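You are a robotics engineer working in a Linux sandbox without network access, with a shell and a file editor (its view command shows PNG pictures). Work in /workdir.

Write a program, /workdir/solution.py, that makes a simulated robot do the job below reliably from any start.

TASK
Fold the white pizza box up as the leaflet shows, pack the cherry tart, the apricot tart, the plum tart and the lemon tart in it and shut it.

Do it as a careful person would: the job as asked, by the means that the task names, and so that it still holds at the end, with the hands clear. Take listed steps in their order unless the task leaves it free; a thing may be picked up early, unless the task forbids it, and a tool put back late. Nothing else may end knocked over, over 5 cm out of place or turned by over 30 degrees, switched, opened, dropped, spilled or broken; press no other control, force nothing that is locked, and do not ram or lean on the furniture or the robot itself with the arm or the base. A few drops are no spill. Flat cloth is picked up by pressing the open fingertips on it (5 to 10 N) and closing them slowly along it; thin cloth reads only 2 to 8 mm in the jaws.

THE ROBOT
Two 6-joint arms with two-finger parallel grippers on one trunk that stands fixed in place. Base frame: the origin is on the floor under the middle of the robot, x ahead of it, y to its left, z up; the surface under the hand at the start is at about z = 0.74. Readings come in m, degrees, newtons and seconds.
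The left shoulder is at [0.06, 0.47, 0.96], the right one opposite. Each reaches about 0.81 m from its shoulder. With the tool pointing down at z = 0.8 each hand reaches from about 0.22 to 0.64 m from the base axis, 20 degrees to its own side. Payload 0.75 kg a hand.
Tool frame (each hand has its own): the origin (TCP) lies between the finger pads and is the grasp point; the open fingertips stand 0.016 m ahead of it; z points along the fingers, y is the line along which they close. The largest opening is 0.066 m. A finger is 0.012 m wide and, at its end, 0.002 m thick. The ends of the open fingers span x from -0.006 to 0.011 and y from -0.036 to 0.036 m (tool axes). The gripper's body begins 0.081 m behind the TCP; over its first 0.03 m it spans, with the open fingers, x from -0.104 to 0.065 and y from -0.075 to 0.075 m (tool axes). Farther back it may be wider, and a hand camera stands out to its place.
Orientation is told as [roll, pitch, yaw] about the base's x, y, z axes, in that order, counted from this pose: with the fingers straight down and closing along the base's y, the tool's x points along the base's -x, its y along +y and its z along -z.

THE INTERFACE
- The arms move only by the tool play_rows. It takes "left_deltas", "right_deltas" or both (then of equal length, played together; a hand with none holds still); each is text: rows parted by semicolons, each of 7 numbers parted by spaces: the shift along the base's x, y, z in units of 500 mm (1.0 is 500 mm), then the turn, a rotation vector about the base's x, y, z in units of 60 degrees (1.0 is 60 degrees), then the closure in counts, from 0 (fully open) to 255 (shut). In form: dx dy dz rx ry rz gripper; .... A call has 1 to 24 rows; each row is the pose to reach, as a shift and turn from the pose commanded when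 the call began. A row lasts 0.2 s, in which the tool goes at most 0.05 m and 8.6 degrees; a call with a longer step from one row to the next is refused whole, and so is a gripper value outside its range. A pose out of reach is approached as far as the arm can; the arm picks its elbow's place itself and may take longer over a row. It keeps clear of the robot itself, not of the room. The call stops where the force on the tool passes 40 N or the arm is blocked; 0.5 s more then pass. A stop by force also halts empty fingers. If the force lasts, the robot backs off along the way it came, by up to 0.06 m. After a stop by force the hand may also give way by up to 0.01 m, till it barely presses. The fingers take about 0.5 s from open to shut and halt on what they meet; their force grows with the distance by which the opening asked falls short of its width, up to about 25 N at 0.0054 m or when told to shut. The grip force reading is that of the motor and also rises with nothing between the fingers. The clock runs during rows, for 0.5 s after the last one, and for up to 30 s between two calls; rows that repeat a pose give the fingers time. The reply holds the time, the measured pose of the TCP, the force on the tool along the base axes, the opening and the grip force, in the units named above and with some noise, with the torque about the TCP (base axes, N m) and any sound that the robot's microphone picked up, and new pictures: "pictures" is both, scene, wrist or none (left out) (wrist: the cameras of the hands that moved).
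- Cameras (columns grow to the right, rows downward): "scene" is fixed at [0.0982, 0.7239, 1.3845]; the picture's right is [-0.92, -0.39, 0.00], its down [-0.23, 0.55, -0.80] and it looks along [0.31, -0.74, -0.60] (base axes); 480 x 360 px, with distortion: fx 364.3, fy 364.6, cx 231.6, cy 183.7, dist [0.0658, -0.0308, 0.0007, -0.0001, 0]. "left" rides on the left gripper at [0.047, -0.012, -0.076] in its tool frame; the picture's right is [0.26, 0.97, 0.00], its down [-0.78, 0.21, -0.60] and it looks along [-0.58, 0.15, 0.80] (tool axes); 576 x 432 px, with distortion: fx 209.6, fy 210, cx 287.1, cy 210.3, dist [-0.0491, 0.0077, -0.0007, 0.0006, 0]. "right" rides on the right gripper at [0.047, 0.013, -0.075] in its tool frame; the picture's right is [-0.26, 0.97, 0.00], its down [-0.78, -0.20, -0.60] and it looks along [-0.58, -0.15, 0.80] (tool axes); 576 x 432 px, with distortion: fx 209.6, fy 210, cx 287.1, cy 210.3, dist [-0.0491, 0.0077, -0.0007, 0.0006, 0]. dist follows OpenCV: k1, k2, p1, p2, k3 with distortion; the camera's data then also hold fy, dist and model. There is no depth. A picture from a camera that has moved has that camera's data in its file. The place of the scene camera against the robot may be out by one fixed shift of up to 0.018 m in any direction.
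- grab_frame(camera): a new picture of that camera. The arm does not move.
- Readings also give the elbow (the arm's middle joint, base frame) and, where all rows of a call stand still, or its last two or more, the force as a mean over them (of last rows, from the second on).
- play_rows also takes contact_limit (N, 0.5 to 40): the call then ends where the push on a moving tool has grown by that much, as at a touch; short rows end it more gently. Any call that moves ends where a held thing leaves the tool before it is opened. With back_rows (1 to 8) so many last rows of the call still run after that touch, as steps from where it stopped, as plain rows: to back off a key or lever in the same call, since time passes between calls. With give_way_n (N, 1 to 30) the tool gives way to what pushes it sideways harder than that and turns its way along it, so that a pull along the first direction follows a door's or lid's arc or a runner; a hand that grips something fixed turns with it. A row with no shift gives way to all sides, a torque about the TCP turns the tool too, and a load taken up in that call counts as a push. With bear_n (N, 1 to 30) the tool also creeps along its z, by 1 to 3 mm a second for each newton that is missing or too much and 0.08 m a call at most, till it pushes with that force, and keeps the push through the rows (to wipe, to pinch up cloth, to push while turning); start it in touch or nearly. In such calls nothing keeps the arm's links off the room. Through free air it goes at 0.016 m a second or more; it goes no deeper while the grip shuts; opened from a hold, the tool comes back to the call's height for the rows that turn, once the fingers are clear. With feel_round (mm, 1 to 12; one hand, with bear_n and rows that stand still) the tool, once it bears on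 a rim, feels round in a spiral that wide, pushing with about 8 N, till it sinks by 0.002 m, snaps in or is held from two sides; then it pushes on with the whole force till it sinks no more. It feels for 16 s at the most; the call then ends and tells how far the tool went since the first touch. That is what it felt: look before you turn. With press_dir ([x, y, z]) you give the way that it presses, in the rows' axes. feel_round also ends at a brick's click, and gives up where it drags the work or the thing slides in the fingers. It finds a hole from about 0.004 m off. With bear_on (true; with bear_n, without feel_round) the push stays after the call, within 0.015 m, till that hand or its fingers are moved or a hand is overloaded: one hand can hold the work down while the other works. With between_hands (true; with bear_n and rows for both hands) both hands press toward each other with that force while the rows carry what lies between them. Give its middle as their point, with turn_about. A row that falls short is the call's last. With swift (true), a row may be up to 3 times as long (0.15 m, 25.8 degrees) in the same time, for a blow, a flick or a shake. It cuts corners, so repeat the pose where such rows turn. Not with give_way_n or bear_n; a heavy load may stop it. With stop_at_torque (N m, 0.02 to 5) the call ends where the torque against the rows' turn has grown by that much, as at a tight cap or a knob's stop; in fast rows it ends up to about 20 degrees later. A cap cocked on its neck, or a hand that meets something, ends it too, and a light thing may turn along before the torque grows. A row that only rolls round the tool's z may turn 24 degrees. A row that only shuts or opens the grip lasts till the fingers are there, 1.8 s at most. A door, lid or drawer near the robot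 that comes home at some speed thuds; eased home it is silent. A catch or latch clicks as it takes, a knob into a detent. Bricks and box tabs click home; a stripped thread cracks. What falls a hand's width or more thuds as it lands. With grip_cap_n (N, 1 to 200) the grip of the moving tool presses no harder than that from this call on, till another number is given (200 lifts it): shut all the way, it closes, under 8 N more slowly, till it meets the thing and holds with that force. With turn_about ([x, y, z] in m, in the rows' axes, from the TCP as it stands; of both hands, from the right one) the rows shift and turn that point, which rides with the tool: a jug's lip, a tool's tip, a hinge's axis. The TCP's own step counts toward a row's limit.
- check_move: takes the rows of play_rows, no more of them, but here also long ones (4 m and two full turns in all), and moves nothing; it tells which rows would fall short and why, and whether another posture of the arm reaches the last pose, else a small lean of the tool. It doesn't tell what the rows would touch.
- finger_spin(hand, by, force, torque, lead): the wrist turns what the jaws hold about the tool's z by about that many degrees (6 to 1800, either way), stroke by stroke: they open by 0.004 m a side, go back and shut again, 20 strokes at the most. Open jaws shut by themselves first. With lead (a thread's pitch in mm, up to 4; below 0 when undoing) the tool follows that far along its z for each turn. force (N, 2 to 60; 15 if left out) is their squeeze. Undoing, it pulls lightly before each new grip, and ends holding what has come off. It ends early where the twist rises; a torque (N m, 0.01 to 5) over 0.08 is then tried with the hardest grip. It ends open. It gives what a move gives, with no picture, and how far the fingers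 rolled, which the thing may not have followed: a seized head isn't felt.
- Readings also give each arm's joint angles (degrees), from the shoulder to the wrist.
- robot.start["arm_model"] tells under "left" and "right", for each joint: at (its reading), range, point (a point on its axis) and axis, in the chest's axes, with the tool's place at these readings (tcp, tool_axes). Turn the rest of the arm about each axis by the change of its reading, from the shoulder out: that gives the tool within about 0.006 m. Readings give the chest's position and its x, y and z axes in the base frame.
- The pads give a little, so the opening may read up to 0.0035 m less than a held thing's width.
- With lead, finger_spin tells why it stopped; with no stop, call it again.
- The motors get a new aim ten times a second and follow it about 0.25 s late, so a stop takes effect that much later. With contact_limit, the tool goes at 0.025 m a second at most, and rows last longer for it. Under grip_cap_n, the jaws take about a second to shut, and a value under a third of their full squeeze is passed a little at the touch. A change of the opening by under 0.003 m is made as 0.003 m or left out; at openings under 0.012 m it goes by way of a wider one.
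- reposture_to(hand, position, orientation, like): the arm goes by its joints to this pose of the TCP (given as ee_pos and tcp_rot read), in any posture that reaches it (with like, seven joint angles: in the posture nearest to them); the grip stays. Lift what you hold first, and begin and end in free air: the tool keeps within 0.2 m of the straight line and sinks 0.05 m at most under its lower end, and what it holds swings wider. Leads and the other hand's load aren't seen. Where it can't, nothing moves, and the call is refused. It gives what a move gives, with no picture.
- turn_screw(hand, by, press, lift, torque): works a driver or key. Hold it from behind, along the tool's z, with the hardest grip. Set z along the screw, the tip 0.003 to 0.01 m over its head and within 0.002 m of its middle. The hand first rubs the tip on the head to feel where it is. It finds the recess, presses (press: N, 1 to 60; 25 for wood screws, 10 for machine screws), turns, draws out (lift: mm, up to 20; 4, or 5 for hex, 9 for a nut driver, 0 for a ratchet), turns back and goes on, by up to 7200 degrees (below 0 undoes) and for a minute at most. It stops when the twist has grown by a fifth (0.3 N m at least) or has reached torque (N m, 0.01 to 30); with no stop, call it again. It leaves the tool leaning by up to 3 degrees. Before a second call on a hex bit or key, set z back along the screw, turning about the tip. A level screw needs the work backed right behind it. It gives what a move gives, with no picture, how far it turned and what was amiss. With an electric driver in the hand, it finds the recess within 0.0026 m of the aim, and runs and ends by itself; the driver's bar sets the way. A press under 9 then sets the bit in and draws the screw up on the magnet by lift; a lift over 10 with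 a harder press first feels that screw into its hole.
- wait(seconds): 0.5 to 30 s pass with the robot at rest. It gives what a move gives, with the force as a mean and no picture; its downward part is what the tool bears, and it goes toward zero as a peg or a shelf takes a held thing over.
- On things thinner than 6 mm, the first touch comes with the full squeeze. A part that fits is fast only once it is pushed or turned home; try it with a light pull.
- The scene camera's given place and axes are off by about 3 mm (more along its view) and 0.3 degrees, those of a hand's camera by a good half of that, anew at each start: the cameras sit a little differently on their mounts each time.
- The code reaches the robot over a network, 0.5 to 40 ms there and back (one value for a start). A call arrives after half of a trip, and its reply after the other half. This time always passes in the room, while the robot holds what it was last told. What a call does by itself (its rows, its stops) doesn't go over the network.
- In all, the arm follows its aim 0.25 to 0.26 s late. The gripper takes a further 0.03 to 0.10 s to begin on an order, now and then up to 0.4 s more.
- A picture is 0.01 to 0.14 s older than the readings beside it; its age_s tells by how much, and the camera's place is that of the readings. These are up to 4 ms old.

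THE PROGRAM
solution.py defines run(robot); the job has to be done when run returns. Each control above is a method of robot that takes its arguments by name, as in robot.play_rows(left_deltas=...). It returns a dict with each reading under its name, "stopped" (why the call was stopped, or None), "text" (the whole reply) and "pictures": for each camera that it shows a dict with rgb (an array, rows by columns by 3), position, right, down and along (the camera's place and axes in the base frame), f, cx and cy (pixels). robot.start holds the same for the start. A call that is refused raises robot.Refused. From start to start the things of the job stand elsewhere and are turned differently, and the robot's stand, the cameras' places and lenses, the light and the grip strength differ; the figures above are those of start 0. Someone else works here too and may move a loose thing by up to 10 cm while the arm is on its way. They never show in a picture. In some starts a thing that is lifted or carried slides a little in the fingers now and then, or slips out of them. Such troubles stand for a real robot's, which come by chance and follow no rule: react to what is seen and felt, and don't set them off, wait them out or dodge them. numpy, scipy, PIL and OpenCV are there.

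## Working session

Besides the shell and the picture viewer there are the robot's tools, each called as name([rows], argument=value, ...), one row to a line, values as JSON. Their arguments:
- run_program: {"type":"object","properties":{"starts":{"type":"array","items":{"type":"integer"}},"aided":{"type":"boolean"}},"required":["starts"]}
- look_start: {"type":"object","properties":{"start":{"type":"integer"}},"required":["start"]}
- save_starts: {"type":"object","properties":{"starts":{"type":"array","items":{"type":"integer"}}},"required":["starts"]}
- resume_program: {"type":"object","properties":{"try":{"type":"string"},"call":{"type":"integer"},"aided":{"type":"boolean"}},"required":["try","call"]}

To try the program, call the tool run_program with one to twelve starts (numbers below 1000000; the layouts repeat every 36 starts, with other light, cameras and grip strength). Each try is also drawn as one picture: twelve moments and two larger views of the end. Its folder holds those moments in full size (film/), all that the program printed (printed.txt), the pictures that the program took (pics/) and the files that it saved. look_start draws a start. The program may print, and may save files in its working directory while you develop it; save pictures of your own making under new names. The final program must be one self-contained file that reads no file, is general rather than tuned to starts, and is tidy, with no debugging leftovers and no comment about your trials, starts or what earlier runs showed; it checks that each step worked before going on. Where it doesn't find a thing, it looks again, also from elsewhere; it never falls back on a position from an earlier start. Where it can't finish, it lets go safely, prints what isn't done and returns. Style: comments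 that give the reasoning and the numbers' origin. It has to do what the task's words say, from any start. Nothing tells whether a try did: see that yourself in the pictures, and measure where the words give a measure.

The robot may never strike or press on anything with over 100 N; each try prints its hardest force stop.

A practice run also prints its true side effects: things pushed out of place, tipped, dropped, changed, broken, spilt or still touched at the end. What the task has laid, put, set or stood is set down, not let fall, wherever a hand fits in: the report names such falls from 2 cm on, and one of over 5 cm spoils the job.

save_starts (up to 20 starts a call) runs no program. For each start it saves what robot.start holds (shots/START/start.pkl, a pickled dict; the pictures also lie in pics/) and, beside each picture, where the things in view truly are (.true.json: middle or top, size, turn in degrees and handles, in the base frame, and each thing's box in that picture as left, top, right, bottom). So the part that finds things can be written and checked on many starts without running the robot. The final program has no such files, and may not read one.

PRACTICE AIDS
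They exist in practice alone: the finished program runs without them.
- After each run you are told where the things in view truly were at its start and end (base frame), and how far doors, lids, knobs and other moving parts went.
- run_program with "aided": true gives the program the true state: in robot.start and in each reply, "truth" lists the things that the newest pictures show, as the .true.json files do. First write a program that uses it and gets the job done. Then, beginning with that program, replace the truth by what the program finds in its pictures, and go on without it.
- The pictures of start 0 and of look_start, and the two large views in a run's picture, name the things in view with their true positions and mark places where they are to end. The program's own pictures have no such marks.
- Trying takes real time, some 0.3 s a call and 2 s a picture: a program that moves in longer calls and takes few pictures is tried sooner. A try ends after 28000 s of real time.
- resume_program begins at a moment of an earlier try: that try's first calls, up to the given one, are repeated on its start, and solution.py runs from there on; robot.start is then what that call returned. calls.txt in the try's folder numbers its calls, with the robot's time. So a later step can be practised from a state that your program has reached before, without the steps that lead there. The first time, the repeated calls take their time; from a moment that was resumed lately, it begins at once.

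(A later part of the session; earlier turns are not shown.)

```bash
cd /workdir; wc -l src/*.py | tail -60; ls runs | tail -5
```

```text
   146 src/a_arm.py
   123 src/b_box.py
   291 src/c_see.py
   122 src/d_move.py
    38 src/d_work.py
    24 src/e1.py
    12 src/e10.py
    20 src/e11.py
    16 src/e12.py
    23 src/e13.py
    16 src/e14.py
    18 src/e15.py
    31 src/e16.py
    20 src/e17.py
    11 src/e18.py
    12 src/e19.py
    22 src/e2.py
    14 src/e20.py
    31 src/e21.py
    29 src/e22.py
    19 src/e23.py
    14 src/e24.py
    12 src/e25.py
    17 src/e26.py
    16 src/e27.py
    13 src/e28.py
    19 src/e29.py
    14 src/e3.py
    16 src/e30.py
    22 src/e31.py
    22 src/e32.py
    15 src/e33.py
    16 src/e34.py
    31 src/e35.py
    43 src/e36.py
    19 src/e37.py
    16 src/e38.py
    17 src/e39.py
    17 src/e4.py
    23 src/e40.py
    17 src/e41.py
    18 src/e42.py
    10 src/e43.py
     9 src/e44.py
    28 src/e45.py
    13 src/e46.py
    29 src/e47.py
    15 src/e5.py
    15 src/e6.py
    17 src/e7.py
    21 src/e8.py
    16 src/e9.py
    59 src/lib0.py
   163 src/x_common.py
    64 src/z_dbg.py
  1894 total
067_start8
068_start8
069_start8
070_start8
071_start8
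```

```bash
cd /workdir; cat src/a_arm.py src/b_box.py
```

```text
import numpy as np
import cv2
from scipy.ndimage import gaussian_filter1d, map_coordinates
from scipy.spatial.transform import Rotation

MM = 0.001
DEG = np.pi / 180
UP = np.array([0.0, 0.0, 1.0])
HANDS = ("left", "right")
TABLE = 0.74                            # height of the work surface
DOWNWARD = np.diag([-1.0, 1.0, -1.0])   # tool axes at roll = pitch = yaw = 0
JOINTS = [0, 1, 3, 4, 5, 6]             # the third of the seven readings is a dummy


def unit(v):
    return np.asarray(v, float) / np.linalg.norm(v)


def skew(v):
    return np.array([[0, -v[2], v[1]], [v[2], 0, -v[0]], [-v[1], v[0], 0]])


def turn(v):
    """Rotation matrix of a rotation vector."""
    angle = np.sqrt(v[0] ** 2 + v[1] ** 2 + v[2] ** 2)
    k = skew(v) / max(angle, 1e-12)
    return np.eye(3) + np.sin(angle) * k + (1 - np.cos(angle)) * k @ k


def turn_of(R):
    return Rotation.from_matrix(R).as_rotvec()


def tool_axes(reading):
    return Rotation.from_euler("xyz", reading, degrees=True).as_matrix() @ DOWNWARD


class Chain:
    """Kinematics of one arm; joint angles are in radians."""

    def __init__(self, model, chest):
        self.axis = [unit(model["axis"][j]) for j in JOINTS]
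        self.point = [np.add(model["point"][j], chest) for j in JOINTS]
        self.zero = np.radians(model["at"])[JOINTS]
        self.limits = np.radians(model["range"])[JOINTS]
        self.tcp = np.add(model["tcp"], chest)
        self.tool = Rotation.from_matrix(np.transpose(model["tool_axes"])).as_matrix()

    def forward(self, q):
        """TCP, tool axes, and each joint's axis and place."""
        R, t, axes, points = np.eye(3), np.zeros(3), [], []
        for axis, point, angle in zip(self.axis, self.point, q - self.zero):
            axes.append(R @ axis)
            points.append(R @ point + t)
            R = R @ turn(axis * angle)
            t = points[-1] - R @ point
        return R @ self.tcp + t, R @ self.tool, np.array(axes), np.array(points)

    def inverse(self, p, R, q):
        """Joint angles near q for a pose, and by how much they miss it (m)."""
        q = np.array(q, float)
        for _ in range(40):
            p1, R1, axes, points = self.forward(q)
            error = np.r_[p - p1, 0.2 * turn_of(R @ R1.T)]
            if np.abs(error).max() < 2e-6:
                break
            J = np.vstack([np.cross(axes, p1 - points).T, 0.2 * axes.T])
            step = np.linalg.solve(J.T @ J + 1e-6 * np.eye(6), J.T @ error)
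            q = np.clip(q + step / max(1.0, np.abs(step).max() / 0.3), *self.limits.T)
        return q, np.linalg.norm(error)


TIP = np.array([4.5, 0.0, 16.0]) * MM   # middle of the fingertips in the tool frame
FULL_WIDTH = 0.066
SOFTNESS = np.array([0.3, 0.27, 0.16, 0.7, 0.5, 1.0]) * DEG     # of the joints, per N m; measured

# What is learnt about each arm from the pictures, with the spread expected beforehand:
# joint zero errors, shift and turn of its foot, shift and turn of its camera on the hand,
# and flex of the joints under the hand's weight (per metre of lever).
ZERO, FOOT_SHIFT, FOOT_TURN = slice(0, 6), slice(6, 9), slice(9, 12)
EYE_SHIFT, EYE_TURN, FLEX = slice(12, 15), slice(15, 18), slice(18, 24)
ARM_SPREAD = np.r_[np.array([1, 1, 1, 2.5, 2, 3.5]) * DEG, [5 * MM] * 3, [0.5 * DEG] * 3,
                   [1.8 * MM] * 3, [0.2 * DEG] * 3, np.array([0.01, 2, 2, 8, 5, 0.01]) * DEG]


def levers(p, R, axes, points):
    """Lever of the hand's weight (0.12 m behind the TCP) about each joint."""
    return np.einsum("ij,ij->i", np.cross(p - 0.12 * R[:, 2] - points, -UP), axes)


class Arm:
    """One arm: its readings, and the map between them and the true pose of the hand."""

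    def __init__(self, name, start, errors):
        self.name = name
        self.chain = Chain(start["arm_model"][name], start["chest position"])
        self.errors = errors            # view into the estimator's state
        self.read(start)
        self.goal = self.q.copy()       # joint angles last aimed at
        self.sent = self.chain.forward(self.q)[:2]      # pose last commanded
        self.way = np.zeros(6)          # direction in which each joint last turned
        self.trim = np.zeros((2, 6))    # learnt extra lead per direction and joint
        self.opening = self.width       # opening last asked for
        self.push = np.zeros(3)         # force last asked of the fingertips

    def read(self, reply):
        self.reading = np.array(reply[self.name + "_ee_pos"]), tool_axes(reply[self.name + "_tcp_rot"])
        near = np.radians(reply[self.name + "_joint angles"])[JOINTS]
        self.q = self.chain.inverse(*self.reading, near)[0]
        self.width = reply[self.name + "_width"]

    def true_pose(self, q, slack=0.0):
        """Like Chain.forward, with the learnt errors applied."""
        e, foot = self.errors, self.chain.point[0]
        p, R, axes, points = self.chain.forward(q + e[ZERO] + slack + e[FLEX] * levers(*self.chain.forward(q)))
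        T = turn(e[FOOT_TURN])
        shift = foot + e[FOOT_SHIFT]
        return T @ (p - foot) + shift, T @ R, axes @ T.T, (points - foot) @ T.T + shift

    def tip_pose(self, q=None):
        p, R = self.true_pose(self.q if q is None else q)[:2]
        return p + R @ TIP, R

    def joints_for(self, tip, R, near):
        """Readings at which the fingertips truly are at this pose, and the miss (m)."""
        e, foot = self.errors, self.chain.point[0]
        T = turn(e[FOOT_TURN]).T
        q, miss = self.chain.inverse(T @ (tip - R @ TIP - foot - e[FOOT_SHIFT]) + foot, T @ R, near + e[ZERO])
        return q - e[ZERO] - e[FLEX] * levers(*self.chain.forward(q - e[ZERO])), miss

    def lead(self, q, way):
        """How far the command must lie beyond q for the joints to arrive at q.

        A soft joint sags under the hand's weight and trails by its friction, which at the
        shoulder grows with the load. The figures are measured, in degrees.
        """
        lever = levers(*self.chain.forward(q))
        sag = np.array([0, 3.05, 1.1, 6, 2, 0]) * lever
        friction = np.array([0.18, 0.5 + 1.4 * abs(lever[1]), 0.45, 0.2, 0.2, 0.2])
        trim = self.trim.mean(0) + way * (self.trim[1] - self.trim[0]) / 2
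        return (way * friction - sag) * DEG + trim

    def give(self, q, push):
        """How far the joints give way when the fingertips push with this force."""
        p, R, axes, points = self.chain.forward(q)
        return SOFTNESS * (np.cross(axes, p + R @ TIP - points) @ push)


# ---------------------------------------------------------------------------------------------
# The box. Its frame lies in the middle of the floor, half way through the card, with y toward
# the lid. All figures are millimetres measured on the flat blank; "+" and "-" name the two
# halves along x.

CARD = 2.8 * MM
SIDES = (-1, 1)


def strip(half, y0, y1):
    return [(-half, y0), (half, y0), (half, y1), (-half, y1)]


def make_panels():
    """name -> (parent, point on the hinge, hinge axis, convex outline)."""
    panels = {
        "floor": (None, (0, 0), (1, 0), strip(91.5, -96.6, 96.6)),
        "front": ("floor", (0, -96.6), (-1, 0), strip(91.5, -144.6, -96.6)),
        "top": ("front", (0, -144.6), (-1, 0), strip(88.5, -151.4, -144.6)),
        "inner": ("top", (0, -151.4), (-1, 0), [(-87, -199), (87, -199), (88.4, -151.4), (-88.4, -151.4)]),
        "back": ("floor", (0, 96.6), (1, 0), strip(91.5, 96.6, 144.6)),
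        "lid": ("back", (0, 144.6), (1, 0), strip(86.9, 144.6, 327.4)),
        "flap": ("lid", (0, 327.4), (1, 0), [(-82, 327.4), (82, 327.4), (72, 367), (-72, 367)]),
    }
    for s in SIDES:
        def mirrored(points):
            return [(s * x, y) for x, y in points][::s]
        side = named("side", s)
        panels[side] = ("floor", (s * 91.5, 0), (0, -s), mirrored(
            [(91.5, -93.2), (139.5, -93.2), (139.5, 93.2), (91.5, 93.2)]))
        panels[named("front ear", s)] = (side, (0, -93.2), (-1, 0), mirrored(
            [(94, -154), (129.5, -154), (137.8, -132), (137.8, -93.2), (94, -93.2)]))
        panels[named("back ear", s)] = (side, (0, 93.2), (1, 0), mirrored(
            [(94, 93.2), (138, 93.2), (138, 127), (128.6, 147.2), (94, 147.2)]))
        panels[named("wing", s)] = ("lid", (s * 86.9, 0), (0, -s), mirrored(
            [(86.9, 149), (99, 153), (112, 166.5), (127, 193.5), (127, 304.3), (86.9, 321)]))
    return {name: (parent, np.r_[point, 0] * MM, np.r_[axis, 0.0], np.array(outline) * MM)
            for name, (parent, point, axis, outline) in panels.items()}


def named(part, s):
    return part + ("+" if s > 0 else "-")


PANELS = make_panels()
NAMES = list(PANELS)


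def lineage(name):
    return [] if name == "floor" else lineage(PANELS[name][0]) + [name]


def panel_frames(R, origin, angles):
    """name -> (R, t) that carries a point of the flat blank to its place; angles by NAMES."""
    frames = {"floor": (R, origin)}
    for name, angle in zip(NAMES[1:], angles[1:]):
        parent, point, axis, _ = PANELS[name]
        Rp, tp = frames[parent]
        Rc = Rp @ turn(axis * angle)
        frames[name] = Rc, tp + Rp @ point - Rc @ point
    return frames


def outline_edges(outline):
    """Start, direction, outward normal and length of each edge of an anticlockwise outline."""
    step = np.roll(outline, -1, 0) - outline
    length = np.linalg.norm(step, axis=1)
    along = step / length[:, None]
    return outline, along, along[:, ::-1] * [1, -1], length


EDGES = {name: outline_edges(PANELS[name][3]) for name in NAMES}


def on_hinge(name, point):
    _, origin, axis, _ = PANELS[name]
    return name != "floor" and abs(np.cross(axis, np.r_[point, 0] - origin)[2]) < 0.1 * MM


def make_marks():
    """Points along the lines that show in a picture: (panel, point, outward normal, kind)."""
    marks = []
    for k, name in enumerate(NAMES[1:], 1):
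        children = [c for c in NAMES if PANELS[c][0] == name]
        for start, along, out, length in zip(*EDGES[name]):
            middle = start + along * length / 2
            if length < 15 * MM or any(on_hinge(c, middle) for c in children):
                continue
            kind = HINGE if on_hinge(name, middle) else CUT
            for t in np.linspace(4 * MM, length - 4 * MM, max(2, int(length / (5.5 * MM)))):
                point = start + along * t
                if name == "inner" and out[1] < -0.9:       # two tabs stand out by 3 mm
                    if min(abs(abs(point[0]) - x * MM) for x in (33.5, 67.5)) < 3 * MM:
                        continue
                    point = point + out * 3 * MM * (33.5 * MM < abs(point[0]) < 67.5 * MM)
                marks.append((k, *point, 0, *out, 0, kind))
    for x in np.arange(38, 66, 4.5):                        # the two slots in the floor
        marks += [(0, s * x * MM, -89.8 * MM, 0, 0, 1, 0, SLOT) for s in SIDES]
    marks = np.array(marks)
    return marks[:, 0].astype(int), marks[:, 1:4], marks[:, 4:7], marks[:, 7].astype(int)


CUT, HINGE, SLOT = range(3)
MARK_PANEL, MARK_POINT, MARK_OUT, MARK_KIND = make_marks()
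MOVED_BY = np.array([[hinge in lineage(name) for hinge in NAMES] for name in NAMES])


def first_hit(frames, eye, points):
    """Panel that the ray from eye through each point meets first (-1: none), and how far off."""
    rays = points - eye
    rays = rays / np.linalg.norm(rays, axis=1)[:, None]
    which, reach = np.full(len(rays), -1), np.full(len(rays), np.inf)
    for k, name in enumerate(NAMES):
        R, t = frames[name]
        origin, local = R.T @ (eye - t), rays @ R
        far = -origin[2] / np.where(np.abs(local[:, 2]) < 1e-6, 1e-6, local[:, 2])
        start, _, out, _ = EDGES[name]
        outside = ((origin[:2] + far[:, None] * local[:, :2]) @ out.T - (start * out).sum(1)).max(1)
        hit = (far > 0) & (far < reach) & (outside < 0)
        which[hit], reach[hit] = k, far[hit]
    return which, reach
```

```bash
cd /workdir; cat src/d_move.py src/d_work.py src/z_dbg.py; cat mk.sh o.sh
```

```text
# ---------------------------------------------------------------------------------------------
# Moving. Paths are laid out for the true fingertips, turned into joint angles, and sent with
# the lead that the soft joints need.

class Halted(Exception):
    """A call ended early: by force, by a blocked arm or by a row out of reach."""


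def frame(z, y):
    """Tool axes with z as given and y as near to the given one as can be."""
    z = unit(z)
    y = unit(y - z * np.dot(y, z))
    return np.column_stack([np.cross(y, z), y, z])


def counts(opening):
    """Closure for an opening; measured to be linear within a millimetre."""
    return int(np.clip(round(255 * (1 - opening / FULL_WIDTH)), 0, 255))


def between(a, b, t):
    return a[0] + (b[0] - a[0]) * t, turn(turn_of(b[1] @ a[1].T) * t) @ a[1]


def steps_apart(a, b, stride, swing):
    return max(np.linalg.norm(b[0] - a[0]) / stride, np.linalg.norm(turn_of(b[1] @ a[1].T)) / swing)


class Rig:
    def __init__(self, robot):
        self.robot = robot
        self.world = World(robot.start)
        self.arms = self.world.arms

    def take(self, reply):
        for arm in self.arms.values():
            arm.read(reply)
        return reply

    def jump(self, hand, q):
        """Go by the joints through free air; afterwards the commanded pose is known exactly."""
        arm = self.arms[hand]
        way = np.clip((q - arm.q) / (0.3 * DEG), -1, 1)
        p, R = arm.chain.forward(q + arm.lead(q, way))[:2]
        angles = Rotation.from_matrix(R @ DOWNWARD).as_euler("xyz", degrees=True)
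        self.take(self.robot.reposture_to(hand=hand, position=p.tolist(), orientation=angles.tolist(),
                                          like=np.degrees(np.insert(q, 2, 0)).tolist()))
        arm.goal, arm.way, arm.sent = q, way, (p, R)

    def play(self, tracks, glide=1.0, **options):
        """tracks: hand -> one (joint angles, opening) a row; the shorter track waits at its end.

        Each joint is led by its friction (times glide) while it turns. The lead is taken back
        at the end, so that a hand at rest presses with just what its lag is worth.
        """
        length = max(map(len, tracks.values()))
        rows = {hand: [] for hand in tracks}
        for hand in tracks:
            self.arms[hand].way = np.zeros(6)
        goals = {hand: self.arms[hand].goal for hand in tracks}
        for i in range(length + 2):
            targets = {}
            for hand, track in tracks.items():
                arm = self.arms[hand]
                before = arm.goal + arm.give(arm.goal, arm.push)
                arm.goal, arm.opening, arm.push = track[min(i, len(track) - 1)]
                q = arm.goal + arm.give(arm.goal, arm.push)
                moving = np.abs(arm.goal - goals[hand]) > 0.05 * DEG
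                arm.way = np.clip(arm.way + np.where(moving, arm.goal - goals[hand], q - before) / (0.1 * DEG), -1, 1)
                goals[hand] = arm.goal
                last = rows[hand][-1][0] if rows[hand] else arm.sent
                targets[hand] = last, arm.chain.forward(q + arm.lead(q, arm.way * glide * (i <= len(track))))[:2]
            parts = int(max(steps_apart(a, b, 0.048, 8.3 * DEG) for a, b in targets.values())) + 1
            for hand, (a, b) in targets.items():
                rows[hand] += [(between(a, b, k / parts), counts(self.arms[hand].opening)) for k in range(1, parts + 1)]
        length = max(map(len, rows.values()))
        for first in range(0, length, 24):
            texts = {}
            for hand in rows:
                arm, chunk = self.arms[hand], rows[hand][first:first + 24]
                texts[hand + "_deltas"] = "; ".join(
                    " ".join(f"{v:.6f}" for v in np.r_[(p - arm.sent[0]) / 0.5, turn_of(R @ arm.sent[1].T) / (60 * DEG)])
                    + f" {closure}" for (p, R), closure in chunk)
                arm.sent = chunk[-1][0]
            reply = self.take(self.robot.play_rows(**texts, **options))
            if reply["stopped"] or "out of reach" in reply["text"]:
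                raise Halted(reply["stopped"] or "out of reach")
        return reply

    def track(self, hand, path, stride):
        """Rows along straight lines through the poses (tip, axes[, opening]) of a path."""
        arm = self.arms[hand]
        q, opening, push, rows = arm.goal, arm.opening, arm.push, []
        last = arm.tip_pose(q)
        for pose in path:
            opening = pose[2] if len(pose) > 2 else opening
            change = (pose[3] if len(pose) > 3 else 0) - push
            parts = int(max(steps_apart(last, pose, stride, min(6 * DEG, stride * 12)), np.linalg.norm(change) / 6)) + 1
            for k in range(1, parts + 1):
                q, miss = arm.joints_for(*between(last, pose, k / parts), q)
                if miss > 1 * MM:
                    raise Halted("a pose is out of reach")
                rows.append((q, opening, push + change * k / parts))
            last, push = pose, push + change
        return rows

    def move(self, stride=0.03, left=None, right=None, **options):
        paths = {"left": left, "right": right}
        return self.play({hand: self.track(hand, path, stride) for hand, path in paths.items() if path}, **options)

    def learn(self, hand):
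        """In free air: take what the joints fell short by into their lead."""
        arm = self.arms[hand]
        short = np.clip(arm.goal - arm.q, -0.6 * DEG, 0.6 * DEG)
        arm.trim += 0.7 * short * np.array([1 - arm.way, 1 + arm.way]) / 2
        arm.goal = arm.q.copy()

    def look(self, *cameras, play=0.3):
        views = [self.world.view(name, self.robot.grab_frame(camera=name)["pictures"][name]) for name in cameras]
        return self.world.update(views, play), views


# ---------------------------------------------------------------------------------------------
# Folding.

class Failed(Exception):
    """A step did not have the effect that it should."""


class Crease:
    """Poses of a hand that works across a crease, with one finger inside it and one outside."""

    def __init__(self, rig, hand, place, out, flip):
        self.rig, self.hand, self.arm = rig, hand, rig.arms[hand]
        self.place, self.out, self.flip = place, out, flip     # box frame; flip: sign of tool y along out
        self.level = CARD / MM

    def pose(self, tilt, width, ask=None, press=0.0, inset=1.5, rise=0.0):
        """Inner fingertip inset (mm) from the crease; a positive tilt leans the hand over the box."""
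        world = self.rig.world
        out = world.towards(*self.out)
        across = out * np.cos(tilt * DEG) + UP * np.sin(tilt * DEG)
        R = frame(out * np.sin(tilt * DEG) - UP * np.cos(tilt * DEG), across * self.flip)
        inner = world.at(*self.place, self.level + rise) - out * inset * MM
        return inner + across * width / 2 * MM, R, (width if ask is None else ask) * MM, -UP * press

    def inner_tip(self):
        """Inset and height (mm) of the inner fingertip as read."""
        tip, R = self.arm.tip_pose()
        x, y, z = self.rig.world.local(tip - R[:, 1] * self.flip * self.arm.width / 2)
        return -np.dot(np.subtract((x, y), self.place), self.out), z

    def move(self, *path, stride=0.006, **options):
        return self.rig.move(stride, **{self.hand: path}, **options)

    @property
    def width(self):
        return self.arm.width / MM


# ======== development only ========
import sys, pickle, time, traceback, os
np.set_printoptions(precision=1, suppress=True, linewidth=220)
class Proxy:
    def __init__(s, robot):
        s._r = robot; s.start = robot.start; s.Refused = robot.Refused; s.log = []; s.tag = ''; s.truth = {}; s.rig = None
        s.seen(robot.start)
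    def seen(s, rep):
        s.fresh = set()
        for t in rep.get('truth') or []:
            s.truth[t['name']] = t; s.fresh.add(t['name'])
    def __getattr__(s, name):
        def call(**kw):
            try: rep = getattr(s._r, name)(**kw)
            except Exception as e:
                s.log.append({'name': name, 'args': kw, 'rep': {}, 'refused': str(e), 'tag': s.tag}); print('REFUSED', name, str(e)[:300]); raise
            s.log.append({'name': name, 'args': kw, 'rep': rep, 'tag': s.tag})
            if s.rig: s.log[-1]['state'] = dict(x=s.rig.world.x.copy(), arms={h: dict(goal=a.goal.copy(), way=a.way.copy(), trim=a.trim.copy(), sent=a.sent) for h, a in s.rig.arms.items()})
            if rep.get('pictures'): s.seen(rep)
            if rep.get('stopped'): print(len(s.log), 'STOPPED', rep['stopped'])
            for line in rep.get('text', '').split('\n'):
                if 'sound' in line.lower() or 'heard' in line.lower() or 'reach' in line or 'short' in line: print(len(s.log), 'TEXT', line[:300])
            return rep
        return call
TRUE = {'front': 'front wall', 'top': 'wall top', 'inner': 'inner wall', 'back': 'back wall', 'lid': 'lid', 'flap': 'lid flap'}
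for _s, _n in (('+', 'right'), ('-', 'left')):
    TRUE.update({'side' + _s: _n + ' side', 'front ear' + _s: _n + ' front ear', 'back ear' + _s: _n + ' back ear', 'wing' + _s: _n + ' lid wing'})
def true_angles(P):
    return {n: P.truth['white pizza box ' + t].get('now') for n, t in TRUE.items() if 'white pizza box ' + t in P.truth}
def true_text(P):
    b = P.truth.get('white pizza box')
    if not b: return ''
    return 'box(%.1f %.1f %.1f y%.1f t%.1f) ' % (*np.array(b['centre']) * 1e3, b['yaw'], b.get('tilt', 0)) + ' '.join(
        '%s%s=%.1f' % ('' if 'white pizza box ' + TRUE[n] in P.fresh else '?', n.replace('front ear', 'fe').replace('back ear', 'be'), a) for n, a in true_angles(P).items() if abs(a) >= 0.25)
def show(rig, hand, tag=''):
    a, W = rig.arms[hand], rig.world
    rep = next(e['rep'] for e in rig.robot.log[::-1] if hand + '_wrist_force' in e['rep'])
    print(len(rig.robot.log), tag, hand[0], 'tip', W.local(a.tip_pose()[0]), 'lag', W.local(a.tip_pose()[0]) - W.local(a.tip_pose(a.goal)[0]), 'F', np.array(rep[hand + '_wrist_force']), 'w%.1f' % (a.width * 1e3), 'q', np.round(a.q / DEG))
def adopt_truth(rig, pose=False):
    P, W = rig.robot, rig.world
    for n, a in true_angles(P).items():
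        if 'white pizza box ' + TRUE[n] in P.fresh: W.expect(n, a, 1.0)
    if pose:
        b = P.truth['white pizza box']; W.x[PLACE][:2] = b['centre'][:2]; W.x[YAW] = b['yaw'] * DEG
def checkpoint(rig, name):
    rig.robot.checks[name] = dict(call=len(rig.robot.log), x=rig.world.x.copy(), P=rig.world.P.copy(), start={k: v for k, v in rig.robot.start.items() if k != 'pictures'},
        arms={h: {k: np.copy(getattr(a, k)) if k != 'sent' else a.sent for k in ('goal', 'sent', 'way', 'trim', 'opening', 'push')} for h, a in rig.arms.items()})
    print('CHECKPOINT', name, len(rig.robot.log))
def restore(P, path, name):
    c = pickle.load(open(path + '/checks.pkl', 'rb'))[name]; now = P.start
    P.start = c['start']; rig = P.rig = Rig(P); rig.world.x[:] = c['x']; rig.world.P = c['P']
    for h, a in rig.arms.items():
        for k, v in c['arms'][h].items(): setattr(a, k, float(v) if k == 'opening' else v)
    rig.take(now if 'left_ee_pos' in now else P.wait(seconds=0.5))
    return rig
def run(robot):
    sys.stdout = open('out.txt', 'w', buffering=1)
    P = Proxy(robot); P.checks = {}
    try: experiment(P)
    except Exception: print(traceback.format_exc())
    finally:
        pickle.dump({'start': robot.start, 'log': P.log}, open('log.pkl', 'wb')); pickle.dump(P.checks, open('checks.pkl', 'wb'))
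#!/bin/bash
cd /workdir; cat src/[a-d]_*.py src/z_dbg.py src/x_common.py "$@" > solution.py && python3 -m py_compile solution.py
#!/bin/bash
# prints the newest run's output; $1 = regex of angle names to hide
cd /workdir; d=$(ls -d runs/*|tail -1); echo $d; cat $d/out.txt | sed -E "s/ \??(${1:-zzz})=[-0-9.]+//g" | grep -v '^ *[~^]*$'
```

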